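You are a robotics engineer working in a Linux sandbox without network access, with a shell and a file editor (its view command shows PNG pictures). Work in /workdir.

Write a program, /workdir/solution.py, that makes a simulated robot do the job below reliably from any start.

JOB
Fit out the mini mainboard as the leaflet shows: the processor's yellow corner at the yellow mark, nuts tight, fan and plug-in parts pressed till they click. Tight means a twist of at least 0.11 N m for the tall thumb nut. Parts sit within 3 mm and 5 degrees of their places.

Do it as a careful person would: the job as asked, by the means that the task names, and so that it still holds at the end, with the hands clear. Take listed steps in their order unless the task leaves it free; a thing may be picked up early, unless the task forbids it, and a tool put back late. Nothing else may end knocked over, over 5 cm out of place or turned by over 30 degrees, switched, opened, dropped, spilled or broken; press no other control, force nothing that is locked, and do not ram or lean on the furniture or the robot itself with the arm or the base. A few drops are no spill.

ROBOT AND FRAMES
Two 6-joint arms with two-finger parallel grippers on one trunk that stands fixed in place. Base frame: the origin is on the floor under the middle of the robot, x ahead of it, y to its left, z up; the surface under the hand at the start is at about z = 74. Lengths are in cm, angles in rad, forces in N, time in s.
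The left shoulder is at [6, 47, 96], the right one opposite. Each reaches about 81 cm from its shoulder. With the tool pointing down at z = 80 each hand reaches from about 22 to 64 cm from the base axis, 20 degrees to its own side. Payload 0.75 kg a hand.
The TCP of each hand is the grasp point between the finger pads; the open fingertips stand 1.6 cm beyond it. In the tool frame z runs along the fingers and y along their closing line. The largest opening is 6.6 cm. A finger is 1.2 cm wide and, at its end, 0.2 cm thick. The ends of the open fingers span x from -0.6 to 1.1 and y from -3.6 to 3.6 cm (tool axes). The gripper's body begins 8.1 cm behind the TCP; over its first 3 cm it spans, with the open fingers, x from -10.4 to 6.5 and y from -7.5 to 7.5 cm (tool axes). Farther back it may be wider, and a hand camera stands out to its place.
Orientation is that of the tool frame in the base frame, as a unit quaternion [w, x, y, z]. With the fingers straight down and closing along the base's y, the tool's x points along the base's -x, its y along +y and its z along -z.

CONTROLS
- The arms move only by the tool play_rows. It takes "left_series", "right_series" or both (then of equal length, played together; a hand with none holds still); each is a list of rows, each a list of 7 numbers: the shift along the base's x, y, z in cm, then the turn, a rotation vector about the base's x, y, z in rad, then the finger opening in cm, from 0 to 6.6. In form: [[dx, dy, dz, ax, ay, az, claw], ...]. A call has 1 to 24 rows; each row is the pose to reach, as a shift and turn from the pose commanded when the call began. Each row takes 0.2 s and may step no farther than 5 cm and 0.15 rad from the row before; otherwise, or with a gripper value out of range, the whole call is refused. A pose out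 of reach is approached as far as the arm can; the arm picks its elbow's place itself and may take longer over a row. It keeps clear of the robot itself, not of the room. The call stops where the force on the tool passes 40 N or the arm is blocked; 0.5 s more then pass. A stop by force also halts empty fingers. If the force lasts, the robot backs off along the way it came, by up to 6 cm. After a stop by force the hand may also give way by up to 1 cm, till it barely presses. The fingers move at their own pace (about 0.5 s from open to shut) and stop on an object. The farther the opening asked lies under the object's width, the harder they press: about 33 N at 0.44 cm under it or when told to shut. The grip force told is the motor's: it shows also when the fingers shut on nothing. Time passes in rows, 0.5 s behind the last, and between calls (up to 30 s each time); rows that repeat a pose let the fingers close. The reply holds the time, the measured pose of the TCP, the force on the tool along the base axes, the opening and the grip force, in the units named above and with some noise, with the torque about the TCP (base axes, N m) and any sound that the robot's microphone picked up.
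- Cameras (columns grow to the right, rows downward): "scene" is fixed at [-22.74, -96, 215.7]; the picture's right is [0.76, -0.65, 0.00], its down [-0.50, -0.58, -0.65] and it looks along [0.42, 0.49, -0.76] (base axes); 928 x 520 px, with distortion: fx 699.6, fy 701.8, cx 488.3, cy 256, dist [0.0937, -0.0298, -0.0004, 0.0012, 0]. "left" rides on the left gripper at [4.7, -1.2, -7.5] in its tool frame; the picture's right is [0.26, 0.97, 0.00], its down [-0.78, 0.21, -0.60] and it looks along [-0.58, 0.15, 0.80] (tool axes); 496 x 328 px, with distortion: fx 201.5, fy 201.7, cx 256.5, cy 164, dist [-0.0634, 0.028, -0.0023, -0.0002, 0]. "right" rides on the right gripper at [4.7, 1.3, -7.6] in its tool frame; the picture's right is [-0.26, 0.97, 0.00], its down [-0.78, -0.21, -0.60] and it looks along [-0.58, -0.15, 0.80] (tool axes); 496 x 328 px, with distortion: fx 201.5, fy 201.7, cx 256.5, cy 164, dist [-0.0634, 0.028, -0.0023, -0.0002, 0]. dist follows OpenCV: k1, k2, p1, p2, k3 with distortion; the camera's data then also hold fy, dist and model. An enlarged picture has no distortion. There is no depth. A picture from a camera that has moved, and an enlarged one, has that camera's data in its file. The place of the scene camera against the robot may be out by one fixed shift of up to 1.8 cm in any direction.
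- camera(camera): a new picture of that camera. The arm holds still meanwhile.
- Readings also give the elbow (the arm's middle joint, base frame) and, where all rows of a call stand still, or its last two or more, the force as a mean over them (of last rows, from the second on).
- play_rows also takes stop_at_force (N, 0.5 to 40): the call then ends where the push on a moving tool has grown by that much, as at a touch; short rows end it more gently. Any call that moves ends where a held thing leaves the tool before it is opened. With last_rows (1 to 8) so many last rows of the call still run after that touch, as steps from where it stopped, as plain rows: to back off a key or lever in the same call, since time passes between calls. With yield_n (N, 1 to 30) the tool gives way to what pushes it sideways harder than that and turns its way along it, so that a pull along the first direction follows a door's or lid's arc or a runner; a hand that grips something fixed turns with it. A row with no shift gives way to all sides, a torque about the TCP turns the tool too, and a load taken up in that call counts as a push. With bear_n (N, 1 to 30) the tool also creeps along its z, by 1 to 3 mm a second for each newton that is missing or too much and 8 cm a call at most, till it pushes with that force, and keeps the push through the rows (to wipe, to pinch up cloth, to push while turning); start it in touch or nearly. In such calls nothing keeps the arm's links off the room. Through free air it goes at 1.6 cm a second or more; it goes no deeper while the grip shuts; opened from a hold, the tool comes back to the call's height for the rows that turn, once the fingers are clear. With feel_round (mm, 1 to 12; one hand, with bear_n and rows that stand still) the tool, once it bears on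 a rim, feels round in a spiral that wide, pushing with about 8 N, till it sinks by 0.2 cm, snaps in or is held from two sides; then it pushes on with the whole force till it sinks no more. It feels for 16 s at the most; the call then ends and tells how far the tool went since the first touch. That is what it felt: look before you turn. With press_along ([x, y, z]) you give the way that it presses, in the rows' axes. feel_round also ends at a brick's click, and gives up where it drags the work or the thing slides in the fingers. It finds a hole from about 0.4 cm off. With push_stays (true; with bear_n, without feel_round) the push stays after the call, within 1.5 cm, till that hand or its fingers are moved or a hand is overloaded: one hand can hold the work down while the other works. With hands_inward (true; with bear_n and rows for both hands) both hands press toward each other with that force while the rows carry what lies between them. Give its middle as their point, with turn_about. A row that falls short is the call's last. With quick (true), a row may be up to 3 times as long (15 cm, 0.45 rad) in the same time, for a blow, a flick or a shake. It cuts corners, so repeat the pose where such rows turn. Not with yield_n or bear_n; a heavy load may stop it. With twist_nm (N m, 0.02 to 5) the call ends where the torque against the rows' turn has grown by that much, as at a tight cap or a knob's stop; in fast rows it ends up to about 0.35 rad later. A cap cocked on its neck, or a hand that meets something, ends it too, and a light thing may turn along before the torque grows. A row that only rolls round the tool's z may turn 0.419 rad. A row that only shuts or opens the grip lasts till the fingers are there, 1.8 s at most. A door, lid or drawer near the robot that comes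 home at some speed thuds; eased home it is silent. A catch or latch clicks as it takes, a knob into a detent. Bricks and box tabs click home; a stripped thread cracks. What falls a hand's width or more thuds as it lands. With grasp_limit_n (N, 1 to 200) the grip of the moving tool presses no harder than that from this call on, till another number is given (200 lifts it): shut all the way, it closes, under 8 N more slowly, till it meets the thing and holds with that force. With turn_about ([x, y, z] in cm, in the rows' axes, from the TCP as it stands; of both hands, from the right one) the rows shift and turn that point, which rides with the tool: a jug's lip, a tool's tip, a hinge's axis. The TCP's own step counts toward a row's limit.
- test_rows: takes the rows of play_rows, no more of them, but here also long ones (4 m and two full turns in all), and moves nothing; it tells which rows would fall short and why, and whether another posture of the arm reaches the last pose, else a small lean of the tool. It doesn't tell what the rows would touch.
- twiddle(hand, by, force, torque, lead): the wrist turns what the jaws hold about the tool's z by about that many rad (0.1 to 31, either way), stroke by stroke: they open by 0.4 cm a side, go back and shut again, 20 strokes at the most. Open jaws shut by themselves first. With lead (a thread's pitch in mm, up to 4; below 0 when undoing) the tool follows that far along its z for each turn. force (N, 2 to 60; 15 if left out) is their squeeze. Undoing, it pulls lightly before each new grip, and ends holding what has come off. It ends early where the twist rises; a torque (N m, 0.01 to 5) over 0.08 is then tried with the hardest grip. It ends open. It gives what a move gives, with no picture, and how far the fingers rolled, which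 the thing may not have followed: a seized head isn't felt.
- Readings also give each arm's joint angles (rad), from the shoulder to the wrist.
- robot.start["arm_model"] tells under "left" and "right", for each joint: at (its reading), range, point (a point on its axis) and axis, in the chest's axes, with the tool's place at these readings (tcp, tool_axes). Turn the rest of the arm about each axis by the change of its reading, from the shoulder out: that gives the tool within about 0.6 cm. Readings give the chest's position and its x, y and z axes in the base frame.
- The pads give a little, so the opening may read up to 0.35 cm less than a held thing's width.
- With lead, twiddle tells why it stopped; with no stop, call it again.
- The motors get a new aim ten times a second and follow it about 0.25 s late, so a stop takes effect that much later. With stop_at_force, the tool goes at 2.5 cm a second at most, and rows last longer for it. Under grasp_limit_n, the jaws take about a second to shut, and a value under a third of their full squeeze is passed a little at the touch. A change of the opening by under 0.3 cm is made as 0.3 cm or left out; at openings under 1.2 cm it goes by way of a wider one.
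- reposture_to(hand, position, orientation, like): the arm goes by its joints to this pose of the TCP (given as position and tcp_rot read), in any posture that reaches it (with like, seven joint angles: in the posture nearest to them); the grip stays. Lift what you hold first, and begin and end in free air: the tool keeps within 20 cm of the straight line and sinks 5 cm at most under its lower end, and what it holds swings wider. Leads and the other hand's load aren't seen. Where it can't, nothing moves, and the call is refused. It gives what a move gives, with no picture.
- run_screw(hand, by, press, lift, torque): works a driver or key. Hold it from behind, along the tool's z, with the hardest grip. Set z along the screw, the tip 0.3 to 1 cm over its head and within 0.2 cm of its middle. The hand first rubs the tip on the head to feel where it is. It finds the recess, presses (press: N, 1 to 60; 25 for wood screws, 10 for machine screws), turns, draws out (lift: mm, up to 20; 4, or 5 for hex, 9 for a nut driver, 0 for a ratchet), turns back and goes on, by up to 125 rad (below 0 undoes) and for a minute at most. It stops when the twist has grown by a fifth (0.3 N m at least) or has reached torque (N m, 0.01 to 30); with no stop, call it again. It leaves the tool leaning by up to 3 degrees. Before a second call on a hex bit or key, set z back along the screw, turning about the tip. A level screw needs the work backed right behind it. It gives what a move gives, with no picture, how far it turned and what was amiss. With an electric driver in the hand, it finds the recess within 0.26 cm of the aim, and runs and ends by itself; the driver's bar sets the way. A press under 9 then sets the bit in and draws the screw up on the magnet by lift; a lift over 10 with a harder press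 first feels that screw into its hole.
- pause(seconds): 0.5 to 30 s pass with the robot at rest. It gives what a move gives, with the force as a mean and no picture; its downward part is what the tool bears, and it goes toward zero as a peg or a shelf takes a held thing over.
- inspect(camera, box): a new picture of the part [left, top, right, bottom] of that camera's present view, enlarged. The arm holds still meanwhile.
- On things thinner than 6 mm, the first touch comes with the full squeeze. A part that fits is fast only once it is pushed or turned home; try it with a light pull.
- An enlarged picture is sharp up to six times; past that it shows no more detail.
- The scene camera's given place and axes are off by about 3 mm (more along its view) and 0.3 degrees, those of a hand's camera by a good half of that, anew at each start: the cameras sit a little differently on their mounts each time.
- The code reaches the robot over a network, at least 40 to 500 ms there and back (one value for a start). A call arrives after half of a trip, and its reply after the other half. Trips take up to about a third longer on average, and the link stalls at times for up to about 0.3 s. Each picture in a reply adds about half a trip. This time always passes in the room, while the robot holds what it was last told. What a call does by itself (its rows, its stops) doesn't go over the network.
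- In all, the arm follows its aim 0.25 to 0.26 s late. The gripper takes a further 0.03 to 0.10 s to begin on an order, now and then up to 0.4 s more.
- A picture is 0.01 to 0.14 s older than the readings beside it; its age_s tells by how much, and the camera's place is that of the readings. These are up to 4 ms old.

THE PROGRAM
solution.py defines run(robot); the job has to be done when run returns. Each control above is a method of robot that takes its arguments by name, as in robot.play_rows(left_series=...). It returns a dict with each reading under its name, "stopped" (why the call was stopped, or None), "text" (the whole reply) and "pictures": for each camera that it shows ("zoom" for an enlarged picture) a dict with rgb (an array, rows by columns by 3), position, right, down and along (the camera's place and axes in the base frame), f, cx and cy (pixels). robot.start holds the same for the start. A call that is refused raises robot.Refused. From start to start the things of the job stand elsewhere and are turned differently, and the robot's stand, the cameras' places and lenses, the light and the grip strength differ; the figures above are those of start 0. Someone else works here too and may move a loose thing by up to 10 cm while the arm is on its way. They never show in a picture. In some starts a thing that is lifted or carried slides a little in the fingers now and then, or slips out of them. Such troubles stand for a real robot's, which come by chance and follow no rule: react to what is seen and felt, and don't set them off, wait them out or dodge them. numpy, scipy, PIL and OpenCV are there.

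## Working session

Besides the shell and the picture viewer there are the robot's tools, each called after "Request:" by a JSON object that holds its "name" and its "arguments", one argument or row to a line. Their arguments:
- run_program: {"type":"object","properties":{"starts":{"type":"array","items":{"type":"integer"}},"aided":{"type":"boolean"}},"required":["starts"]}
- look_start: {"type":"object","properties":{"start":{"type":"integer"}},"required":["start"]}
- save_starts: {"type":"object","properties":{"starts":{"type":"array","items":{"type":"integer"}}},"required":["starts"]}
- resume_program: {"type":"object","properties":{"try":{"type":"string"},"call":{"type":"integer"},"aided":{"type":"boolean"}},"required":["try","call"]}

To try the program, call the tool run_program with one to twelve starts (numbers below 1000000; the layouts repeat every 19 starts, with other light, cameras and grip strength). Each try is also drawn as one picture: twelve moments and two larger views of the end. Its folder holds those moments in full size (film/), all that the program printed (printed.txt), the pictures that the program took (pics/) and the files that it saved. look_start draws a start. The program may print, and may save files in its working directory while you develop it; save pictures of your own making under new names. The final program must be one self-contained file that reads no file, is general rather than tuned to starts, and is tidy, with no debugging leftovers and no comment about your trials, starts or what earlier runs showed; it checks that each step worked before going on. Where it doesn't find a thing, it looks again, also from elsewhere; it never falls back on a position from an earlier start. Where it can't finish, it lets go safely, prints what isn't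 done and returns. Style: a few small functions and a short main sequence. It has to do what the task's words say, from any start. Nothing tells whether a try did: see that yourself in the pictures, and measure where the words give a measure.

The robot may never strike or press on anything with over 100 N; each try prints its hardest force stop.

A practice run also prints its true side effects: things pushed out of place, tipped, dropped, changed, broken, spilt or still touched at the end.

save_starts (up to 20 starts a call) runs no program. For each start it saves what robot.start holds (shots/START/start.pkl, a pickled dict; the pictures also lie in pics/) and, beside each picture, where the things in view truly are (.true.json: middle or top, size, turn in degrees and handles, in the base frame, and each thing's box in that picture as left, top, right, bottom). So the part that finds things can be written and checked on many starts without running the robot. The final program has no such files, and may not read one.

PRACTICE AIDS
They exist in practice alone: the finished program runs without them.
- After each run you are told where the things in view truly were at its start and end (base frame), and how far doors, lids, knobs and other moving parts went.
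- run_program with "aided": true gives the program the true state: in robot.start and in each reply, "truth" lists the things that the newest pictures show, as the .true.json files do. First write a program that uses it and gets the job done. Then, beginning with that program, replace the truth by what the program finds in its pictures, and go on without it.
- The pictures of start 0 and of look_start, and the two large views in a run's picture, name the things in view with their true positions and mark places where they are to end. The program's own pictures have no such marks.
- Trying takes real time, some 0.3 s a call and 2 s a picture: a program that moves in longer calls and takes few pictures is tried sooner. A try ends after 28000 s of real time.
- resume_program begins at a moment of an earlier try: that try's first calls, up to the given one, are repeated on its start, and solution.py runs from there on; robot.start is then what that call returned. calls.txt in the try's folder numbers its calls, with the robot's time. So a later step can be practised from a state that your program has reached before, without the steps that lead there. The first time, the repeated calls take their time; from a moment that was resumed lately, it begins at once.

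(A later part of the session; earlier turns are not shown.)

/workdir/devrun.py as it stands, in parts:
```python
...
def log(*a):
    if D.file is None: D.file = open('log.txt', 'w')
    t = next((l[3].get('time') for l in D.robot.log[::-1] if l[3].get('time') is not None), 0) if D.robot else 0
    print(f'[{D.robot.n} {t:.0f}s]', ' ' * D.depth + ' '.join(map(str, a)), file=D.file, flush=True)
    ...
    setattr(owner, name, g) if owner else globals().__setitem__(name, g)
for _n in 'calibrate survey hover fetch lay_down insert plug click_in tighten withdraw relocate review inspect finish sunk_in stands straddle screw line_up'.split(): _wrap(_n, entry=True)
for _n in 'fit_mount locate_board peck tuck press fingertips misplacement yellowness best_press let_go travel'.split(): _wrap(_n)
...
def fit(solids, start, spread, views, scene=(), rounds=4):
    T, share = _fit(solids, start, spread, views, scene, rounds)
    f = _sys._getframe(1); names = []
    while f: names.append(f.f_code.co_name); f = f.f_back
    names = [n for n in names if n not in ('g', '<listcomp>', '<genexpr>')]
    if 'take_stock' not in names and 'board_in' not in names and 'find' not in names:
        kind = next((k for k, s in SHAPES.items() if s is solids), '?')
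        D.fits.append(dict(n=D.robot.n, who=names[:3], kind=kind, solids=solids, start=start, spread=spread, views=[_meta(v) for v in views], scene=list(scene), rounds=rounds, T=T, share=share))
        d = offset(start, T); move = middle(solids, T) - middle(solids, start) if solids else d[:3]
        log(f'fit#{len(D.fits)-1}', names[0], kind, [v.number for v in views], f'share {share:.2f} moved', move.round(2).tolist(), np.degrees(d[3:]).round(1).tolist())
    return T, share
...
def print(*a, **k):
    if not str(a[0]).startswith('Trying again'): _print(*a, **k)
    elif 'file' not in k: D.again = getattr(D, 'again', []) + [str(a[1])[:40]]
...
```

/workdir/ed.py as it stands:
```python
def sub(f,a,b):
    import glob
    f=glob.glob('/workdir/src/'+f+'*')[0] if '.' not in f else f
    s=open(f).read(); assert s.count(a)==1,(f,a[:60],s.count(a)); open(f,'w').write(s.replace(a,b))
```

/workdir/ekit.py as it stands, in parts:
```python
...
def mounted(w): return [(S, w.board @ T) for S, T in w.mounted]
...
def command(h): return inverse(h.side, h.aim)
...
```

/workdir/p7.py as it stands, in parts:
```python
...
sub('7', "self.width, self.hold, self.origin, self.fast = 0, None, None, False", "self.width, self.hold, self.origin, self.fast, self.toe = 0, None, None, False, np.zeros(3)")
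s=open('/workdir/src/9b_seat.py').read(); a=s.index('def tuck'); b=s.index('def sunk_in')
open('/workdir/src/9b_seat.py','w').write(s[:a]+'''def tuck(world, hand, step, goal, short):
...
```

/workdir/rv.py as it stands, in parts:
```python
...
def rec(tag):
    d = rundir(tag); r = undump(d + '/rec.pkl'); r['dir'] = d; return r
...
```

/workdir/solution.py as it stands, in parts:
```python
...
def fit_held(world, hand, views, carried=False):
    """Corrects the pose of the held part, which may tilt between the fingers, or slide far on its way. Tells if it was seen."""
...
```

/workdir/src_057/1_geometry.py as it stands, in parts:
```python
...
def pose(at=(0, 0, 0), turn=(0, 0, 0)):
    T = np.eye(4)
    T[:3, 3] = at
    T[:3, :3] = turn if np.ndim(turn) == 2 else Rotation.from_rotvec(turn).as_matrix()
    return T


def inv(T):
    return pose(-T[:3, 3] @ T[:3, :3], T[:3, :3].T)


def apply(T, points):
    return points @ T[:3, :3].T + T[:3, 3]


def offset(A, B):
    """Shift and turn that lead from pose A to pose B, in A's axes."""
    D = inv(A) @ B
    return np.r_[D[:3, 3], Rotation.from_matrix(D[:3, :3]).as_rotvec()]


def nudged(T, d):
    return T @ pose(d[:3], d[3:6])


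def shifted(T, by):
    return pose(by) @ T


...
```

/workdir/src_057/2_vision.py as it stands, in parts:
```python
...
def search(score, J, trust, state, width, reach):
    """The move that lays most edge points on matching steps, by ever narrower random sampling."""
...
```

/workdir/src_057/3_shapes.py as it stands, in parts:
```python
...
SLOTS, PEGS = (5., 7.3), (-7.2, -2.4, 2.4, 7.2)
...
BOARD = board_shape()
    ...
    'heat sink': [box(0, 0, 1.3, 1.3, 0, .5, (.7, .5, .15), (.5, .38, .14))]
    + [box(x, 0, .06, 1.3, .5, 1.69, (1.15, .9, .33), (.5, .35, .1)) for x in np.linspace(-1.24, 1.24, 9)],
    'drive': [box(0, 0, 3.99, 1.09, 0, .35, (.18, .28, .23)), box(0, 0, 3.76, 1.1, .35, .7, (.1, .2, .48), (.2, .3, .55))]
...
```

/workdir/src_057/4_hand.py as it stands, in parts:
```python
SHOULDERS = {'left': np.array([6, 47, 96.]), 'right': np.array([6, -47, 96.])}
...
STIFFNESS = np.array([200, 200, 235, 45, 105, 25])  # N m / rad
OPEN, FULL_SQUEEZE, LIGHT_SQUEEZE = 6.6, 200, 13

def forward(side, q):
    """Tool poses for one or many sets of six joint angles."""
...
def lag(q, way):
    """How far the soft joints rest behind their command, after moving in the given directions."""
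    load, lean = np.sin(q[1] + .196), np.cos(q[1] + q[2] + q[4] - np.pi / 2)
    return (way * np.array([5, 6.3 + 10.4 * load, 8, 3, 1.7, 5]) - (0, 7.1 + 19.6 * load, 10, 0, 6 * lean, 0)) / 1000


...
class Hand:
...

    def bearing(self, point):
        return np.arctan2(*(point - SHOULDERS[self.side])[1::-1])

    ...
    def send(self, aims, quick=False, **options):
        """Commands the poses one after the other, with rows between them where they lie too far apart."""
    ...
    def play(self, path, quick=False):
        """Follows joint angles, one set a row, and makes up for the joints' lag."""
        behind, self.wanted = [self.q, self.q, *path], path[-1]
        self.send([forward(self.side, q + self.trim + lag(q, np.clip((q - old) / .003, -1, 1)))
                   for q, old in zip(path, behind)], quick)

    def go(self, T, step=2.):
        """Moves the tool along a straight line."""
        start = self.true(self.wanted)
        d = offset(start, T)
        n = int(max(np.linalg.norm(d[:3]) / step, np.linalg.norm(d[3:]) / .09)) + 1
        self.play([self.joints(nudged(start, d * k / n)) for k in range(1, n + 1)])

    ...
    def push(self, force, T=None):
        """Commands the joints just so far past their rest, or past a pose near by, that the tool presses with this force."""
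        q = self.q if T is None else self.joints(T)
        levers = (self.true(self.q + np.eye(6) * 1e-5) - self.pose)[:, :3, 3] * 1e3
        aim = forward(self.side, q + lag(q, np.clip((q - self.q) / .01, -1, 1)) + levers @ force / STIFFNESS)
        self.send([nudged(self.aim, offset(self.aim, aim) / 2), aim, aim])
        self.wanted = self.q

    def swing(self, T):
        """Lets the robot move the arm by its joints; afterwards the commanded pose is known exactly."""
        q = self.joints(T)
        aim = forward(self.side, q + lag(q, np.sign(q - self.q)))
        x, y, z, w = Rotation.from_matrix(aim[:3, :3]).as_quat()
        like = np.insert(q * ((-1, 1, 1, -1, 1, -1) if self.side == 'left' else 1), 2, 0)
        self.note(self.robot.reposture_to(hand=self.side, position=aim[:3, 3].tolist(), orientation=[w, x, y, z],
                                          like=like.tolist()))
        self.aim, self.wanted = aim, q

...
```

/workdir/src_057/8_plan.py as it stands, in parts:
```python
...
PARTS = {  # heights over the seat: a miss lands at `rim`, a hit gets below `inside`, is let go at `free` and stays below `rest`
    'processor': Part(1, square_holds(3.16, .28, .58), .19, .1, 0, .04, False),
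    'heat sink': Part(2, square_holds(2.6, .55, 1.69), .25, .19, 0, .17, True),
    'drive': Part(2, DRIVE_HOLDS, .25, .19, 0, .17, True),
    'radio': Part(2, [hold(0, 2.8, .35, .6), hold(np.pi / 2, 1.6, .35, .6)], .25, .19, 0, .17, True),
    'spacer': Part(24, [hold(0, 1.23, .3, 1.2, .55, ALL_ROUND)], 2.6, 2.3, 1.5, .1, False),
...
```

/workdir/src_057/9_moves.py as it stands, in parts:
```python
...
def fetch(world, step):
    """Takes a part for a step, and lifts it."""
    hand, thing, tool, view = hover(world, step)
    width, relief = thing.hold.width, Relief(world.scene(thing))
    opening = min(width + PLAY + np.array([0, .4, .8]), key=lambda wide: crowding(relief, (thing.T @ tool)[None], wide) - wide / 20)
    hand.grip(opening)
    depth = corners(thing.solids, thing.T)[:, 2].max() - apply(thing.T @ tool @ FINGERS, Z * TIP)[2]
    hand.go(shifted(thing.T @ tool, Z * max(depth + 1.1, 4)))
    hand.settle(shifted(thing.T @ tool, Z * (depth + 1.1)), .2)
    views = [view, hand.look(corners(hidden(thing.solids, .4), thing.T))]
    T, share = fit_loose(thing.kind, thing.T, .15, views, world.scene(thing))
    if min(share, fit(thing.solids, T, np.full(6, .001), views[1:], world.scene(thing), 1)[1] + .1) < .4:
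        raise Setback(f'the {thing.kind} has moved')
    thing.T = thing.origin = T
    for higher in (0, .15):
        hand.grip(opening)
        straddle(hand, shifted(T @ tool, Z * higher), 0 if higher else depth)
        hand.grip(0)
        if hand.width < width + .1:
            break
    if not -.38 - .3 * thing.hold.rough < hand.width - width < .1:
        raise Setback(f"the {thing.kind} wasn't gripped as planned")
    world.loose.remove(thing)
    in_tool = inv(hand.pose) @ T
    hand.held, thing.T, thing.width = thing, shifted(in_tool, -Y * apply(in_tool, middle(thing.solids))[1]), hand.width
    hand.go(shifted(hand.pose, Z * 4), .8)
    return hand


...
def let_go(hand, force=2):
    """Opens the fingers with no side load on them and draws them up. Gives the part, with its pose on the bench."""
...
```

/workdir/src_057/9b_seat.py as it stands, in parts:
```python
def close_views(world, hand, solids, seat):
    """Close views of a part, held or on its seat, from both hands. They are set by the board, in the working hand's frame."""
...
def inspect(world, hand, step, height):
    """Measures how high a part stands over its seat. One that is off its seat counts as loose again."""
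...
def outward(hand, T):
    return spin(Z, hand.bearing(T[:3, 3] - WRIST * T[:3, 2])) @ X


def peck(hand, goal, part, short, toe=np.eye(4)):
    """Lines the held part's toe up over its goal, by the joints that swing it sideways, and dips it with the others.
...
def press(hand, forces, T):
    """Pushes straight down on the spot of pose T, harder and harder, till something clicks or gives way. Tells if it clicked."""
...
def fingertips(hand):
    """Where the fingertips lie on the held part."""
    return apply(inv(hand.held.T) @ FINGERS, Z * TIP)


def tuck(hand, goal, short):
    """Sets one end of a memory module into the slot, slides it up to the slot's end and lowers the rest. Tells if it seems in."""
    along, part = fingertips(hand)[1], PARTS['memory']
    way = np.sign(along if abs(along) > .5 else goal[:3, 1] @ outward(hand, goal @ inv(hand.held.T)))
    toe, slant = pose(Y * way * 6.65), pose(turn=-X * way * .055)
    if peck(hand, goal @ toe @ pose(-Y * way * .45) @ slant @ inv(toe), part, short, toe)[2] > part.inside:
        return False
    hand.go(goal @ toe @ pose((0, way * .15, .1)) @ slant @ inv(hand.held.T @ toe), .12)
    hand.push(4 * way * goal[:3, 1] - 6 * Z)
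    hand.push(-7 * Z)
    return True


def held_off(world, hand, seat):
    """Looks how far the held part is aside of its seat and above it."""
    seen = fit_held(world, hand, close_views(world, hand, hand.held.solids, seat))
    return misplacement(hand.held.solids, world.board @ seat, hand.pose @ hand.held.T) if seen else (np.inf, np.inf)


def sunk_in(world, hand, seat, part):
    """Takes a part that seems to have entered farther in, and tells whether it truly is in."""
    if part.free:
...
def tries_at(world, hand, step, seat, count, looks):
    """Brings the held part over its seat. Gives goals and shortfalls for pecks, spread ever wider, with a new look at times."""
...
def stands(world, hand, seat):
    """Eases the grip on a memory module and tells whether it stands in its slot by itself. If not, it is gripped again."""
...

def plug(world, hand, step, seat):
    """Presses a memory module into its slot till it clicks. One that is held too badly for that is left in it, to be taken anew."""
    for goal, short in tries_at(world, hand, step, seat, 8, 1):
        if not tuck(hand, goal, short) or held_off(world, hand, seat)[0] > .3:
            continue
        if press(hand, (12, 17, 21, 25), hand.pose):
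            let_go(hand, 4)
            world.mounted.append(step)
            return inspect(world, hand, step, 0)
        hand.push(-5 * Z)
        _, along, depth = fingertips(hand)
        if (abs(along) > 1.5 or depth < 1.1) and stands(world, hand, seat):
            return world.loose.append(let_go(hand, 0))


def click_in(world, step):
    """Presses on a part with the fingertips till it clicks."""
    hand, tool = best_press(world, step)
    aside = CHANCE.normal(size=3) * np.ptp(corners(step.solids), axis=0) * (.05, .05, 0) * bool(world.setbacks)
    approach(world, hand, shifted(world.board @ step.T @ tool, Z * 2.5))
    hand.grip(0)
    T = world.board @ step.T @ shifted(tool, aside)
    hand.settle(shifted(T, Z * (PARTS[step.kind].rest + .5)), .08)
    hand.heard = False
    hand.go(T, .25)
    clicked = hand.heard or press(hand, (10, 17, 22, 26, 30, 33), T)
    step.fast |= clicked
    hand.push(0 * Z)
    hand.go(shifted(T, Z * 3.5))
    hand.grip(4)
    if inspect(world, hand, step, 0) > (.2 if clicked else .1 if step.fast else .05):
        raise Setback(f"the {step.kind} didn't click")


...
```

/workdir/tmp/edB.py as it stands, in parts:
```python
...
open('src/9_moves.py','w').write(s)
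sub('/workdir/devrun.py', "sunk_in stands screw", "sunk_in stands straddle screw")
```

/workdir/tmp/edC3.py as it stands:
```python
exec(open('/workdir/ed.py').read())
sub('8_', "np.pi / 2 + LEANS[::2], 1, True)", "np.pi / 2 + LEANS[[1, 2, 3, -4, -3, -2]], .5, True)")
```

```bash
cd /workdir; cat > t52.py <<'E'
exec(open('/workdir/rv.py').read().split("if __name__")[0])
import re
for d in sorted(sum([glob.glob(f'runs/{a}_start*') for a in sys.argv[1:]],[])):
    r=rec(d); L=open(d+'/log.txt').read().split('\n')
    by={}
    for f in r['fits']:
        if f['kind']=='memory' and 'held_off' in f['who']: by[f['n']]=f
    for n,f in by.items():
        board=[T for s,T in f['scene'] if len(s)==len(BOARD)][0]
        T=inv(board)@f['T']; x=min(SLOTS,key=lambda s:abs(s-T[0,3]))
        e=apply(T,np.array([[0,-6.65,0],[0,6.65,0]]))-(x,.8,1.5); e=e[np.argsort(e[:,2])]
        nxt=next((l for l in L if l.startswith('[') and int(l[1:].split()[0])>=n and re.search(r' (press|peck) ',l)),'')
        res=nxt.split('->')[-1] if ' press ' in nxt else 'skip'
        print(d[-7:],n,'toe x %.2f z %.2f | heel x %.2f z %.2f | y %.2f roll %.1f share %.2f'%(e[0,0],e[0,2],e[1,0],e[1,2],T[1,3]-.8,np.degrees(T[0,2]),f['share']),res)
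E
python3 t52.py 057
```

```text
start20 349 toe x -0.01 z 0.09 | heel x 0.14 z 0.85 | y -0.04 roll -0.3 share 0.63  True
start20 407 toe x 0.07 z 0.35 | heel x 0.16 z 0.79 | y -0.01 roll -0.4 share 0.67  False
start20 570 toe x -0.01 z 0.33 | heel x 0.25 z 0.79 | y -0.01 roll 0.1 share 0.72  False
start20 610 toe x 0.28 z 0.35 | heel x 0.34 z 0.79 | y 0.07 roll 0.3 share 0.60 skip
start21 215 toe x 0.06 z 0.01 | heel x -0.01 z 0.74 | y -0.01 roll -0.2 share 0.62  True
start21 270 toe x 0.03 z 0.06 | heel x -0.01 z 0.80 | y -0.01 roll -0.0 share 0.52  True
start22 212 toe x -0.05 z 0.08 | heel x -0.00 z 0.88 | y -0.03 roll -1.2 share 0.78  True
start22 272 toe x -0.14 z 0.25 | heel x -0.01 z 0.90 | y -0.01 roll 0.1 share 0.80  True
start24 215 toe x -0.05 z 0.26 | heel x -0.05 z 0.91 | y -0.05 roll -1.3 share 0.58  True
start24 260 toe x -0.01 z 0.29 | heel x -0.05 z 0.98 | y 0.04 roll -0.5 share 0.76  True
start26 199 toe x -0.40 z -0.24 | heel x -0.42 z -0.13 | y 0.10 roll 0.5 share 0.74 skip
start26 218 toe x 0.00 z 0.05 | heel x 0.01 z 0.73 | y 0.01 roll -0.2 share 0.64  True
start28 213 toe x 0.04 z 0.20 | heel x 0.12 z 0.90 | y 0.01 roll 0.4 share 0.65  True
start28 350 toe x 0.04 z 0.03 | heel x -0.04 z 0.76 | y 0.03 roll -0.5 share 0.62  True
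start31 203 toe x -0.05 z 0.16 | heel x 0.01 z 1.02 | y -0.02 roll -0.5 share 0.68  True
start31 313 toe x -0.11 z 0.18 | heel x -0.02 z 1.03 | y -0.00 roll 0.1 share 0.81  True
start34 215 toe x 0.04 z 0.09 | heel x 0.01 z 0.83 | y -0.06 roll -0.6 share 0.53  True
start34 260 toe x -0.00 z 0.01 | heel x 0.10 z 0.81 | y 0.02 roll -0.0 share 0.57  True
start36 213 toe x -0.04 z 0.18 | heel x -0.07 z 1.01 | y -0.06 roll -0.9 share 0.55  True
start36 258 toe x 0.49 z -0.13 | heel x 0.63 z -0.10 | y 0.11 roll -0.7 share 0.80 skip
start36 290 toe x -0.06 z 0.05 | heel x 0.01 z 0.83 | y -0.05 roll 0.2 share 0.79  True
start40 237 toe x 0.04 z 0.12 | heel x 0.18 z 0.80 | y -0.03 roll 0.7 share 0.49  True
start40 286 toe x 0.03 z 0.20 | heel x -0.04 z 0.76 | y 0.00 roll -0.5 share 0.52  True
start59 208 toe x 0.45 z -0.21 | heel x 0.48 z -0.17 | y 0.28 roll 0.7 share 0.67 skip
start59 230 toe x 0.46 z -0.32 | heel x 0.56 z -0.09 | y 0.17 roll 0.3 share 0.64 skip
start59 247 toe x 0.44 z -0.28 | heel x 0.45 z -0.09 | y 0.15 roll 0.2 share 0.69 skip
start59 273 toe x 0.59 z 0.46 | heel x 0.20 z 0.47 | y -0.64 roll 1.6 share 0.73 skip
start78 202 toe x 0.04 z 0.26 | heel x 0.24 z 0.85 | y -0.01 roll 1.4 share 0.53  False
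start78 223 toe x 0.04 z 0.33 | heel x 0.31 z 0.65 | y -0.08 roll 1.3 share 0.47 skip
start78 241 toe x 0.03 z 0.27 | heel x 0.23 z 0.89 | y -0.04 roll 1.0 share 0.47  False
start78 274 toe x 0.07 z 0.30 | heel x 0.38 z 0.70 | y -0.04 roll 0.9 share 0.45 skip
start78 295 toe x 0.09 z 0.31 | heel x 0.43 z 0.78 | y -0.03 roll 1.4 share 0.41 skip
start78 309 toe x 0.02 z 0.19 | heel x 0.21 z 0.72 | y -0.02 roll 1.1 share 0.46  True
start78 360 toe x 0.06 z 0.03 | heel x -0.14 z 0.78 | y -0.02 roll 0.8 share 0.47  True
```

```bash
cd /workdir; cat > t53.py <<'E'
exec(open('/workdir/rv.py').read().split("if __name__")[0])
import re
for d in sorted(sum([glob.glob(f'runs/{a}_start*') for a in sys.argv[1:]],[])):
    L=open(d+'/log.txt').read().split('\n'); out=[]; r=rec(d); P={p['n']:p for p in r['plays']}
    for i,l in enumerate(L):
        m=re.search(r'^\[(\d+).* peck (left|right) <(\S+) (\S+) \S+ y(\S+) t\S+> \S+ <\S+ (\S+) .*-> \[(.*)\]',l)
        if m and abs(abs(float(m[6]))-6.65)<.01:
            yaw=np.radians(float(m[5])); tdir=np.sign(float(m[6]))*np.array([-np.sin(yaw),np.cos(yaw)]); o=np.array([float(m[3]),float(m[4])])-SHOULDERS[m[2]][:2]
            al=[x for x in L[:i] if 'fingertips' in x][-1].split('->')[1].split(',')[1]
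            q=P[int(m[1])]['q']; out.append('%s%+.1f q%.2f/%.2f z%.2f'%('O' if tdir@o>0 else 'N',float(al),q[1],q[2],float(m[7].split(',')[2])))
    print(d[-7:],' | '.join(out[:6]))
E
python3 t53.py 057
```

```text
start20 O-0.0 q0.89/1.08 z0.00 | O-0.4 q0.87/1.15 z0.45 | O-0.5 q0.88/1.16 z0.17 | O-0.5 q0.89/1.13 z0.38 | O-0.5 q0.88/1.15 z0.31 | O-0.5 q0.89/1.14 z0.32
start21 O-0.2 q1.16/0.66 z0.03 | O-0.1 q1.12/0.69 z0.35 | O-0.1 q1.11/0.72 z0.12
start22 O-0.0 q0.82/1.19 z0.29 | O+0.1 q0.75/1.31 z0.41 | O+0.1 q0.75/1.33 z0.07
start24 O-0.1 q0.99/0.85 z0.05 | O+0.1 q0.98/0.87 z0.01
start26 O+0.1 q1.08/0.68 z-0.01 | O+0.1 q1.18/0.47 z-0.02 | O+0.2 q1.09/0.64 z0.82
start28 N-0.9 q1.02/0.82 z0.28 | O+0.3 q0.99/0.86 z0.33 | O+0.3 q0.99/0.85 z0.47 | O+0.3 q0.99/0.86 z0.43 | O+0.3 q1.00/0.84 z0.34 | O+0.3 q1.00/0.84 z0.43
start31 O+0.2 q0.71/1.38 z0.16 | O-0.4 q0.69/1.46 z0.09
start34 O-0.3 q1.09/0.70 z-0.07 | O-0.3 q1.13/0.59 z0.16
start36 O-0.2 q1.06/0.74 z0.01 | O-0.3 q1.03/0.77 z0.05 | O-0.2 q1.07/0.68 z0.35 | O-0.2 q1.08/0.68 z0.12
start40 N+0.6 q1.15/0.75 z0.05 | O-0.3 q1.13/0.66 z0.26
start59 O-0.2 q1.14/0.71 z-0.04 | O-0.2 q1.17/0.63 z-0.08 | O-0.2 q1.22/0.49 z0.03 | O-0.2 q1.23/0.44 z0.39 | O-0.2 q1.24/0.45 z0.13
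start78 N+0.7 q1.17/0.67 z0.12 | N+0.7 q1.17/0.70 z0.11 | N+0.6 q1.17/0.71 z0.11 | N+0.7 q1.17/0.72 z0.22 | N+0.7 q1.16/0.75 z0.01 | N+0.7 q1.17/0.73 z0.24
```

```bash
cd /workdir; cat > /tmp/e1.py <<'E'
exec(open('/workdir/ed.py').read())
sub('3_', "(1.15, .9, .33), (.5, .35, .1)", "(1.21, 1.02, .52), (.5, .35, .1)")
sub('4_', "OPEN, FULL_SQUEEZE", "JOINT_RANGE = (-3, -1.8, .3, -3, -1.8, -3), (3, 1.215, 3.1, 3, 2.19, 3)\nOPEN, FULL_SQUEEZE")
sub('4_', """    def bearing(self, point):""", """    def command(self, q):
        \"\"\"The pose to ask for these joint angles, kept within their range: the robot would replace any other by one of its own.\"\"\"
        return forward(self.side, np.clip(q, *JOINT_RANGE))

    def bearing(self, point):""")
sub('4_', """        self.send([forward(self.side, q + self.trim + lag(q, np.clip((q - old) / .003, -1, 1)))
                   for q, old in zip(path, behind)], quick)""", """        self.send([self.command(q + self.trim + lag(q, np.clip((q - old) / .003, -1, 1))) for q, old in zip(path, behind)], quick)""")
sub('4_', "aim = forward(self.side, q + lag(q, np.clip((q - self.q) / .01", "aim = self.command(q + lag(q, np.clip((q - self.q) / .01")
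sub('4_', "aim = forward(self.side, q + lag(q, np.sign(q - self.q)))", "aim = self.command(q + lag(q, np.sign(q - self.q)))")
sub('9c', """            hand.go(shifted(hand.pose, Z * 4), .8)
""", """            hand.go(shifted(hand.pose, Z * 3), .8)
            hand.swing(shifted(hand.pose, Z * 2))
""")
old=open('/workdir/src/9b_seat.py').read()
a=old.index('def tuck('); b=old.index('def held_off(')
sub('9b', old[a:b], '''def tuck(hand, goal, short):
    """Sets one end of a memory module, its toe, into the slot and slides it up to the slot's end. Tells if it seems in.

    The toe is the end nearer to the grip, or else the far one, unless the arm is nearly stretched."""
    along, part, far = fingertips(hand)[1], PARTS['memory'], goal[:3, 1] @ outward(hand, goal @ inv(hand.held.T))
    way = np.sign(along if abs(along) > .5 else far * (hand.q[2] - .85))
    toe, slant = pose(Y * way * 6.65), pose(turn=-X * way * .055)
    miss = peck(hand, goal @ toe @ pose(-Y * way * .45) @ slant @ inv(toe), part, short, toe)
    for across in np.array([-.3, .3]) * np.sign(miss @ goal[:3, 0]):  # on the slot's lip, it is rubbed to and fro
        if miss[2] > .15:
            hand.go(goal @ toe @ pose((across, -way * .45, .1)) @ slant @ inv(hand.held.T @ toe), .08)
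            miss = ((hand.pose @ hand.held.T - goal) @ toe)[:3, 3]
    if miss[2] > part.inside:
        return False
    hand.go(goal @ toe @ pose((0, way * .15, .1)) @ slant @ inv(hand.held.T @ toe), .12)
    hand.push(4 * way * goal[:3, 1] - 6 * Z)
    hand.push(-7 * Z)
    return True


''')
old=open('/workdir/src/9b_seat.py').read()
a=old.index('def plug('); b=old.index('def click_in(')
sub('9b', old[a:b], '''def straightened(world, hand, seat):
    """Looks whether the module's toe is in the slot, and swings its heel over it. Gives the tool's pose for that, or None."""
    for _ in range(3):
        if held_off(world, hand, seat)[0] > .4:
            break
        miss = offset(world.board @ seat, hand.pose @ hand.held.T)
        T = nudged(world.board @ seat, miss * (0, 1, 1, 1, 0, 0)) @ inv(hand.held.T)
        if miss[2] - 6.65 * abs(miss[3]) + abs(miss[0] - 6.65 * miss[5] * np.sign(miss[3])) < .42:
            return T
        hand.push(-8 * Z, T)


def plug(world, hand, step, seat):
    """Presses a memory module into its slot till it clicks. One that is held too badly for that is left in it, to be taken anew."""
    for goal, short in tries_at(world, hand, step, seat, 8, 1):
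        T = straightened(world, hand, seat) if tuck(hand, goal, short) else None
        if T is None:
            continue
        if press(hand, (12, 17, 21, 25), T):
            let_go(hand, 4)
            world.mounted.append(step)
            return inspect(world, hand, step, 0)
        hand.push(-5 * Z)
        _, along, depth = fingertips(hand)
        if (abs(along) > 1.5 or depth < 1.1) and stands(world, hand, seat):
            return world.loose.append(let_go(hand, 0))


''')
E
python3 /tmp/e1.py; grep -n "def offset" -A8 src/1_geometry.py; grep -n "def nudged" -A6 src/1_geometry.py
```

```text
37:def offset(A, B):
38-    """Shift and turn that lead from pose A to pose B, in A's axes."""
39-    D = inv(A) @ B
40-    return np.r_[D[:3, 3], Rotation.from_matrix(D[:3, :3]).as_rotvec()]
41-
42-
43-def nudged(T, d):
44-    return T @ pose(d[:3], d[3:6])
45-
43:def nudged(T, d):
44-    return T @ pose(d[:3], d[3:6])
45-
46-
47-def shifted(T, by):
48-    return pose(by) @ T
49-
```

```bash
cd /workdir; cat > /tmp/e2.py <<'E'
exec(open('/workdir/ed.py').read())
old=open('/workdir/src/9b_seat.py').read()
a=old.index('def straightened('); b=old.index('def plug(')
sub('9b', old[a:b], '''def straightened(world, hand, seat):
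    """Looks whether the module's toe is in the slot, and swings its heel over it. Gives the tool's pose for that, or None."""
    for _ in range(3):
        seen = fit_held(world, hand, close_views(world, hand, hand.held.solids, seat))
        miss = offset(world.board @ seat, hand.pose @ hand.held.T)
        toe, heel = sorted((miss[:3] + np.cross(miss[3:], Y * end) for end in (-6.65, 6.65)), key=lambda end: end[2])
        if not seen or abs(toe[0]) > .22 or abs(toe[1]) > .3:
            break
        T = nudged(world.board @ seat, miss * (0, 1, 1, 1, 0, 0)) @ inv(hand.held.T)
        if toe[2] + abs(heel[0]) < .42:
            return T
        hand.push(-8 * Z, T)


''')
s=open('/workdir/devrun.py').read()
s=s.replace("sunk_in stands straddle","sunk_in stands straightened straddle")
open('/workdir/devrun.py','w').write(s)
E
python3 /tmp/e2.py; sed -i "s/'held_off' in f\['who'\]/('held_off' in f['who'] or 'fit_held' in f['who'] and f['n'] in NS)/; s/    by={}/    by={}; NS={int(l[1:].split()[0]) for i,l in enumerate(L) if 'fit#' in l and ' memory ' in l and next((x for x in L[i::-1] if re.search('straightened|line_up|lay_down|review',x)),'').count('straightened')}/" t52.py; sed -i "s/names\[:3\]/names[:4]/" devrun.py; cat e41.py; echo "ONLY=['memory']; MINUTES=22; ATTEMPTS=2" > e42.py; python3 build.py devrun.py e42.py; python3 -c "import ast;ast.parse(open('solution.py').read())"
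```

```text
ONLY=['memory','heat sink']; MINUTES=25; ATTEMPTS=3
```

Request:
{"name": "run_program", "arguments": {
  "starts": [20,26,59,78,28,21,34,36],
  "aided": true
}}

```text
start 20: the program ran to its end; ended at 633 s after 478 calls; force stops 0; side effects: none; picture: runs/058_start20/film.png
truly, at the start (base frame, cm): green mainboard middle [42.7, 7.2, 76.0], turned 1.0 degrees; processor middle [42.9, 22.3, 75.7], turned -107.0 degrees; low cooler middle [48.1, 32.6, 75.5], turned 84.0 degrees; orange spacer middle [30.2, 26.0, 74.6], turned 93.0 degrees; orange spacer middle [60.4, 39.0, 74.6], turned -14.0 degrees; orange spacer middle [30.0, 33.5, 74.6], turned -79.0 degrees; orange spacer middle [29.4, 21.7, 74.6], turned 93.0 degrees; tall thumb nut middle [46.4, -8.4, 75.0], turned 53.0 degrees; tall thumb nut middle [50.0, -16.4, 75.8], turned -71.0 degrees; tall thumb nut middle [57.6, -20.0, 75.0], turned 8.0 degrees; tall thumb nut middle [62.9, -26.3, 75.0], turned 103.0 degrees; red memory module middle [35.7, -5.9, 76.2], turned -101.0 degrees; red memory module middle [34.9, -10.0, 76.2], turned -101.0 degrees; small fan middle [36.1, 32.1, 74.6], turned -101.0 degrees; blue drive middle [42.3, -20.2, 74.6], turned -128.0 degrees; gold heat sink middle [32.9, -21.8, 74.8], turned -123.0 degrees
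truly, at the end (base frame, cm): green mainboard middle [42.7, 7.3, 76.0], turned 1.0 degrees; processor middle [42.9, 22.3, 75.7], turned -107.0 degrees; low cooler middle [48.1, 32.6, 75.5], turned 84.0 degrees; orange spacer middle [30.2, 26.0, 74.6], turned 93.0 degrees; orange spacer middle [60.4, 39.0, 74.6], turned -14.0 degrees; orange spacer middle [30.0, 33.5, 74.6], turned -79.0 degrees; orange spacer middle [29.4, 21.7, 74.6], turned 93.0 degrees; tall thumb nut middle [48.2, -9.2, 74.9], turned -27.0 degrees; tall thumb nut middle [50.0, -16.4, 75.8], turned -71.0 degrees; red memory module middle [47.7, 8.2, 77.2], turned -179.0 degrees; red memory module middle [38.9, -9.1, 75.1], turned 71.0 degrees; small fan middle [36.1, 32.1, 74.6], turned -101.0 degrees; blue drive middle [42.3, -20.2, 74.6], turned -128.0 degrees; gold heat sink middle [32.9, -21.8, 74.8], turned -123.0 degrees; purple radio module middle [51.6, -30.9, 74.7], turned 67.0 degrees; processor rest middle [42.9, 22.3, 74.7], turned -107.0 degrees
The board is fitted out.
setbacks ["the memory didn't go in", "the memory didn't go in"] gave up ['memory'] calls 478 min 11

start 26: the program ran to its end; ended at 257 s after 208 calls; force stops 0; side effects: none; picture: runs/058_start26/film.png
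truly, at the start (base frame, cm): green mainboard middle [34.7, 5.3, 76.0], turned 0.0 degrees; processor middle [33.5, 20.9, 75.7], turned -104.0 degrees; low cooler middle [44.1, 21.6, 75.5], turned -74.0 degrees; orange spacer middle [50.9, 11.7, 74.6], turned 175.0 degrees; orange spacer middle [28.1, 33.0, 74.6], turned 13.0 degrees; orange spacer middle [48.4, 40.4, 74.6], turned 50.0 degrees; orange spacer middle [36.5, 32.9, 74.6], turned 144.0 degrees; tall thumb nut middle [51.4, -1.6, 75.0], turned -172.0 degrees; tall thumb nut middle [47.4, -6.5, 75.0], turned -80.0 degrees; tall thumb nut middle [62.9, -19.3, 75.0], turned -134.0 degrees; tall thumb nut middle [68.7, -19.3, 75.0], turned 82.0 degrees; red memory module middle [36.0, -9.4, 76.2], turned -85.0 degrees; red memory module middle [36.4, -13.6, 76.2], turned -85.0 degrees; small fan middle [49.9, 48.1, 74.6], turned -72.0 degrees; blue drive middle [65.1, -29.6, 74.6], turned -37.0 degrees; gold heat sink middle [52.2, -29.8, 74.8], turned 160.0 degrees
truly, at the end (base frame, cm): green mainboard middle [34.7, 5.2, 76.0], turned 0.0 degrees; processor middle [33.5, 20.9, 75.7], turned -104.0 degrees; low cooler middle [44.1, 21.6, 75.5], turned -74.0 degrees; orange spacer middle [50.9, 11.7, 74.6], turned 175.0 degrees; orange spacer middle [28.1, 33.0, 74.6], turned 13.0 degrees; orange spacer middle [48.4, 40.4, 74.6], turned 50.0 degrees; orange spacer middle [36.5, 32.9, 74.6], turned 144.0 degrees; tall thumb nut middle [51.4, -1.6, 75.0], turned -172.0 degrees; tall thumb nut middle [47.4, -6.5, 75.0], turned -80.0 degrees; tall thumb nut middle [62.9, -19.3, 75.0], turned -134.0 degrees; red memory module middle [39.7, 6.0, 77.2], turned 0.0 degrees; red memory module middle [42.0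, 6.0, 77.2], turned 180.0 degrees; small fan middle [49.9, 48.1, 74.6], turned -72.0 degrees; blue drive middle [65.1, -29.6, 74.6], turned -37.0 degrees; purple radio module middle [37.7, -26.6, 74.7], turned 37.0 degrees; processor rest middle [33.5, 20.9, 74.7], turned -104.0 degrees
The board is fitted out.
setbacks [] gave up [] calls 208 min 5

start 59: the program ran to its end; ended at 362 s after 339 calls; force stops 0; side effects: none; picture: runs/058_start59/film.png
truly, at the start (base frame, cm): green mainboard middle [52.6, 6.0, 76.0], turned -93.0 degrees; processor middle [43.0, 26.4, 75.7], turned -65.0 degrees; low cooler middle [53.2, 22.2, 75.5], turned -86.0 degrees; orange spacer middle [44.6, 32.3, 74.6], turned 66.0 degrees; orange spacer middle [66.5, 36.1, 74.6], turned 152.0 degrees; orange spacer middle [42.9, 41.9, 74.6], turned 2.0 degrees; orange spacer middle [40.1, 5.7, 74.6], turned -154.0 degrees; tall thumb nut middle [59.2, -7.9, 75.3], turned 165.0 degrees; tall thumb nut middle [61.2, -12.1, 76.4], turned -90.0 degrees; tall thumb nut middle [55.4, -16.9, 75.0], turned 53.0 degrees; tall thumb nut middle [56.9, -32.7, 75.0], turned 44.0 degrees; red memory module middle [47.7, -6.9, 76.2], turned -90.0 degrees; red memory module middle [47.7, -11.1, 76.2], turned -90.0 degrees; small fan middle [52.0, 34.0, 74.6], turned 107.0 degrees; blue drive middle [46.3, -23.6, 74.6], turned -2.0 degrees; gold heat sink middle [43.8, 19.8, 74.8], turned 152.0 degrees
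truly, at the end (base frame, cm): green mainboard middle [52.7, 6.0, 76.0], turned -93.0 degrees; processor middle [43.0, 26.4, 75.7], turned -65.0 degrees; low cooler middle [53.2, 22.2, 75.5], turned -86.0 degrees; orange spacer middle [44.6, 32.3, 74.6], turned 66.0 degrees; orange spacer middle [66.5, 36.1, 74.6], turned 152.0 degrees; orange spacer middle [42.9, 41.9, 74.6], turned 2.0 degrees; orange spacer middle [40.1, 5.7, 74.6], turned -154.0 degrees; tall thumb nut middle [59.2, -7.9, 75.3], turned 165.0 degrees; tall thumb nut middle [61.2, -12.1, 76.4], turned -90.0 degrees; tall thumb nut middle [55.4, -16.9, 75.0], turned 53.0 degrees; tall thumb nut middle [56.9, -32.7, 75.0], turned 44.0 degrees; red memory module middle [53.3, 0.9, 77.2], turned -93.0 degrees; red memory module middle [53.2, -1.4, 77.2], turned -93.0 degrees; small fan middle [52.0, 34.0, 74.6], turned 107.0 degrees; blue drive middle [46.3, -23.6, 74.6], turned -2.0 degrees; gold heat sink middle [43.8, 19.8, 74.8], turned 152.0 degrees
The board is fitted out.
setbacks [] gave up [] calls 339 min 7

start 78: the program ran to its end; ended at 442 s after 267 calls; force stops 0; side effects: none; picture: runs/058_start78/film.png
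truly, at the start (base frame, cm): green mainboard middle [52.6, 6.1, 76.0], turned -93.0 degrees; processor middle [43.0, 26.4, 75.7], turned -65.0 degrees; low cooler middle [53.2, 22.3, 75.5], turned -86.0 degrees; orange spacer middle [44.6, 32.4, 74.6], turned 67.0 degrees; orange spacer middle [66.5, 36.1, 74.6], turned 152.0 degrees; orange spacer middle [42.8, 41.9, 74.6], turned 2.0 degrees; orange spacer middle [40.1, 5.7, 74.6], turned -154.0 degrees; tall thumb nut middle [59.2, -7.9, 75.3], turned 165.0 degrees; tall thumb nut middle [61.2, -12.1, 76.4], turned -90.0 degrees; tall thumb nut middle [55.4, -16.9, 75.0], turned 53.0 degrees; tall thumb nut middle [57.0, -32.7, 75.0], turned 44.0 degrees; red memory module middle [47.7, -6.9, 76.2], turned -90.0 degrees; red memory module middle [47.7, -11.1, 76.2], turned -90.0 degrees; small fan middle [51.9, 34.0, 74.6], turned 107.0 degrees; blue drive middle [46.3, -23.6, 74.6], turned -2.0 degrees; gold heat sink middle [43.8, 19.8, 74.8], turned 152.0 degrees
truly, at the end (base frame, cm): green mainboard middle [52.7, 6.1, 76.0], turned -93.0 degrees; processor middle [43.0, 26.4, 75.7], turned -65.0 degrees; low cooler middle [53.2, 22.3, 75.5], turned -86.0 degrees; orange spacer middle [44.6, 32.4, 74.6], turned 67.0 degrees; orange spacer middle [66.5, 36.1, 74.6], turned 152.0 degrees; orange spacer middle [42.8, 41.9, 74.6], turned 2.0 degrees; orange spacer middle [40.1, 5.7, 74.6], turned -154.0 degrees; tall thumb nut middle [59.2, -7.9, 75.3], turned 165.0 degrees; tall thumb nut middle [61.2, -12.1, 76.4], turned -90.0 degrees; tall thumb nut middle [55.4, -16.9, 75.0], turned 53.0 degrees; tall thumb nut middle [57.0, -32.7, 75.0], turned 44.0 degrees; red memory module middle [53.1,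 -1.3, 77.2], turned -93.0 degrees; red memory module middle [53.2, 1.0, 77.2], turned -93.0 degrees; small fan middle [51.9, 34.0, 74.6], turned 107.0 degrees; blue drive middle [46.3, -23.6, 74.6], turned -2.0 degrees; gold heat sink middle [43.8, 19.8, 74.8], turned 152.0 degrees
The board is fitted out.
setbacks ["the memory didn't get to its place over "] gave up [] calls 267 min 7

start 28: the program ran to its end; ended at 325 s after 226 calls; force stops 0; side effects: none; picture: runs/058_start28/film.png
truly, at the start (base frame, cm): green mainboard middle [47.7, 3.3, 76.0], turned -91.0 degrees; processor middle [36.4, 17.0, 75.7], turned -91.0 degrees; low cooler middle [47.5, 21.5, 75.5], turned -93.0 degrees; orange spacer middle [33.7, 27.1, 74.6], turned -10.0 degrees; orange spacer middle [43.8, 30.2, 74.6], turned 173.0 degrees; orange spacer middle [37.5, 41.1, 74.6], turned 44.0 degrees; orange spacer middle [57.4, 16.0, 74.6], turned -144.0 degrees; tall thumb nut middle [50.1, -11.0, 75.0], turned -54.0 degrees; tall thumb nut middle [56.6, -19.7, 76.4], turned -93.0 degrees; tall thumb nut middle [53.5, -23.8, 75.2], turned 152.0 degrees; tall thumb nut middle [64.5, -28.9, 75.0], turned 133.0 degrees; red memory module middle [39.3, -15.1, 76.2], turned -92.0 degrees; red memory module middle [39.2, -19.3, 76.2], turned -92.0 degrees; small fan middle [53.7, 32.8, 74.6], turned -49.0 degrees; blue drive middle [43.3, -30.1, 74.6], turned -107.0 degrees; gold heat sink middle [34.1, 3.1, 74.8], turned 43.0 degrees
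truly, at the end (base frame, cm): green mainboard middle [47.7, 3.3, 76.0], turned -91.0 degrees; processor middle [36.4, 17.0, 75.7], turned -91.0 degrees; low cooler middle [47.5, 21.5, 75.5], turned -93.0 degrees; orange spacer middle [33.7, 27.1, 74.6], turned -10.0 degrees; orange spacer middle [43.8, 30.2, 74.6], turned 173.0 degrees; orange spacer middle [37.5, 41.1, 74.6], turned 44.0 degrees; orange spacer middle [57.4, 16.0, 74.6], turned -144.0 degrees; tall thumb nut middle [50.1, -11.0, 75.0], turned -54.0 degrees; tall thumb nut middle [56.6, -19.7, 76.4], turned -93.0 degrees; tall thumb nut middle [53.5, -23.8, 75.2], turned 152.0 degrees; tall thumb nut middle [64.5, -28.9, 75.0], turned 133.0 degrees; red memory module middle [48.4, -4.1, 77.2], turned 89.0 degrees; red memory module middle [48.4, -1.8, 77.2], turned -91.0 degrees; small fan middle [53.7, 32.8, 74.6], turned -49.0 degrees; blue drive middle [43.3, -30.1, 74.6], turned -107.0 degrees; gold heat sink middle [34.1, 3.1, 74.8], turned 43.0 degrees
The board is fitted out.
setbacks [] gave up [] calls 226 min 6

start 21: the program ran to its end; ended at 417 s after 295 calls; force stops 0; side effects: none; picture: runs/058_start21/film.png
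truly, at the start (base frame, cm): green mainboard middle [52.6, 6.0, 76.0], turned -93.0 degrees; processor middle [43.0, 26.4, 75.7], turned -65.0 degrees; low cooler middle [53.2, 22.2, 75.5], turned -86.0 degrees; orange spacer middle [44.6, 32.3, 74.6], turned 66.0 degrees; orange spacer middle [66.5, 36.1, 74.6], turned 152.0 degrees; orange spacer middle [42.9, 41.9, 74.6], turned 2.0 degrees; orange spacer middle [40.1, 5.7, 74.6], turned -154.0 degrees; tall thumb nut middle [59.2, -7.9, 75.3], turned 165.0 degrees; tall thumb nut middle [61.2, -12.1, 76.4], turned -90.0 degrees; tall thumb nut middle [55.4, -16.9, 75.0], turned 53.0 degrees; tall thumb nut middle [56.9, -32.7, 75.0], turned 44.0 degrees; red memory module middle [47.7, -6.9, 76.2], turned -90.0 degrees; red memory module middle [47.7, -11.1, 76.2], turned -90.0 degrees; small fan middle [52.0, 34.0, 74.6], turned 107.0 degrees; blue drive middle [46.3, -23.6, 74.6], turned -2.0 degrees; gold heat sink middle [43.8, 19.8, 74.8], turned 152.0 degrees
truly, at the end (base frame, cm): green mainboard middle [52.8, 6.0, 76.0], turned -92.0 degrees; processor middle [43.0, 26.4, 75.7], turned -65.0 degrees; low cooler middle [53.2, 22.2, 75.5], turned -86.0 degrees; orange spacer middle [44.6, 32.3, 74.6], turned 66.0 degrees; orange spacer middle [66.5, 36.1, 74.6], turned 152.0 degrees; orange spacer middle [42.9, 41.9, 74.6], turned 2.0 degrees; orange spacer middle [40.1, 5.7, 74.6], turned -154.0 degrees; tall thumb nut middle [59.2, -7.9, 75.3], turned 165.0 degrees; tall thumb nut middle [61.2, -12.1, 76.4], turned -90.0 degrees; tall thumb nut middle [55.4, -16.9, 75.0], turned 53.0 degrees; tall thumb nut middle [56.9, -32.7, 75.0], turned 44.0 degrees; red memory module middle [53.3,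 -1.4, 77.2], turned -92.0 degrees; red memory module middle [53.4, 1.0, 77.2], turned -92.0 degrees; small fan middle [52.0, 34.0, 74.6], turned 107.0 degrees; blue drive middle [46.3, -23.6, 74.6], turned -2.0 degrees; gold heat sink middle [43.8, 19.8, 74.8], turned 152.0 degrees
The board is fitted out.
setbacks [] gave up [] calls 295 min 7

start 34: the program ran to its end; ended at 334 s after 208 calls; force stops 0; side effects: none; picture: runs/058_start34/film.png
truly, at the start (base frame, cm): green mainboard middle [53.4, 0.7, 76.0], turned -89.0 degrees; processor middle [39.7, 11.4, 75.7], turned -95.0 degrees; low cooler middle [52.8, 17.9, 75.5], turned -83.0 degrees; orange spacer middle [40.0, 5.6, 74.6], turned 129.0 degrees; orange spacer middle [54.2, 27.0, 74.6], turned -120.0 degrees; orange spacer middle [45.5, 38.4, 74.6], turned 166.0 degrees; orange spacer middle [43.9, 24.5, 74.6], turned -94.0 degrees; tall thumb nut middle [56.3, -11.0, 75.0], turned -32.0 degrees; tall thumb nut middle [60.3, -21.2, 76.4], turned -86.0 degrees; tall thumb nut middle [48.5, -36.7, 75.0], turned -106.0 degrees; tall thumb nut middle [60.3, -39.9, 75.0], turned -6.0 degrees; red memory module middle [50.3, -13.9, 76.2], turned -92.0 degrees; red memory module middle [50.1, -18.1, 76.2], turned -92.0 degrees; small fan middle [61.4, 29.6, 74.6], turned -65.0 degrees; blue drive middle [71.9, -33.3, 74.6], turned 68.0 degrees; gold heat sink middle [40.1, -8.5, 74.8], turned -119.0 degrees
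truly, at the end (base frame, cm): green mainboard middle [53.4, 0.7, 76.0], turned -89.0 degrees; processor middle [39.7, 11.4, 75.7], turned -95.0 degrees; low cooler middle [52.8, 17.9, 75.5], turned -83.0 degrees; orange spacer middle [40.0, 5.6, 74.6], turned 129.0 degrees; orange spacer middle [54.2, 27.0, 74.6], turned -120.0 degrees; orange spacer middle [45.5, 38.4, 74.6], turned 166.0 degrees; orange spacer middle [43.9, 24.5, 74.6], turned -94.0 degrees; tall thumb nut middle [56.3, -11.0, 75.0], turned -32.0 degrees; tall thumb nut middle [60.3, -39.9, 75.0], turned -6.0 degrees; red memory module middle [54.3, -6.7, 77.2], turned -89.0 degrees; red memory module middle [54.3, -4.4, 77.2], turned -89.0 degrees; small fan middle [61.4, 29.6, 74.6], turned -65.0 degrees; blue drive middle [71.9, -33.3, 74.6], turned 68.0 degrees; gold heat sink middle [40.1, -8.5, 74.8], turned -119.0 degrees; purple radio module middle [43.7, -40.9, 74.7], turned -77.0 degrees; purple keycap middle [37.0, 54.6, 74.5], turned -90.0 degrees
The board is fitted out.
setbacks [] gave up [] calls 208 min 6

start 36: the program ran to its end; ended at 268 s after 219 calls; force stops 0; side effects: none; picture: runs/058_start36/film.png
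truly, at the start (base frame, cm): green mainboard middle [42.0, 7.2, 76.0], turned -92.0 degrees; processor middle [34.2, 26.3, 75.7], turned -84.0 degrees; low cooler middle [44.8, 25.7, 75.5], turned -143.0 degrees; orange spacer middle [34.2, 42.4, 74.6], turned -151.0 degrees; orange spacer middle [33.3, 31.6, 74.6], turned 134.0 degrees; orange spacer middle [57.3, 41.8, 74.6], turned -72.0 degrees; orange spacer middle [30.3, 20.5, 74.6], turned 30.0 degrees; tall thumb nut middle [47.3, -5.8, 75.0], turned 89.0 degrees; tall thumb nut middle [51.2, -8.6, 75.7], turned -123.0 degrees; tall thumb nut middle [51.1, -13.7, 75.7], turned -126.0 degrees; tall thumb nut middle [51.2, -21.7, 76.4], turned -90.0 degrees; red memory module middle [37.6, -6.1, 76.2], turned -82.0 degrees; red memory module middle [38.2, -10.3, 76.2], turned -82.0 degrees; small fan middle [46.7, 49.7, 74.6], turned -53.0 degrees; blue drive middle [36.9, -27.8, 74.6], turned 54.0 degrees; gold heat sink middle [35.8, -17.8, 74.8], turned -23.0 degrees
truly, at the end (base frame, cm): green mainboard middle [42.0, 7.2, 76.0], turned -92.0 degrees; processor middle [34.2, 26.3, 75.7], turned -84.0 degrees; low cooler middle [44.8, 25.7, 75.5], turned -143.0 degrees; orange spacer middle [34.2, 42.4, 74.6], turned -151.0 degrees; orange spacer middle [33.3, 31.6, 74.6], turned 134.0 degrees; orange spacer middle [57.3, 41.8, 74.6], turned -72.0 degrees; orange spacer middle [30.3, 20.5, 74.6], turned 30.0 degrees; tall thumb nut middle [47.3, -5.8, 75.0], turned 89.0 degrees; tall thumb nut middle [51.2, -8.6, 75.7], turned -123.0 degrees; tall thumb nut middle [51.1, -13.7, 75.7], turned -126.0 degrees; tall thumb nut middle [51.2, -21.7, 76.4], turned -90.0 degrees; red memory module middle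 [42.6, -0.1, 77.2], turned -92.0 degrees; red memory module middle [42.7, 2.2, 77.2], turned -92.0 degrees; small fan middle [46.7, 49.7, 74.6], turned -53.0 degrees; blue drive middle [36.9, -27.8, 74.6], turned 54.0 degrees; gold heat sink middle [35.8, -17.8, 74.8], turned -23.0 degrees
The board is fitted out.
setbacks [] gave up [] calls 219 min 6
```

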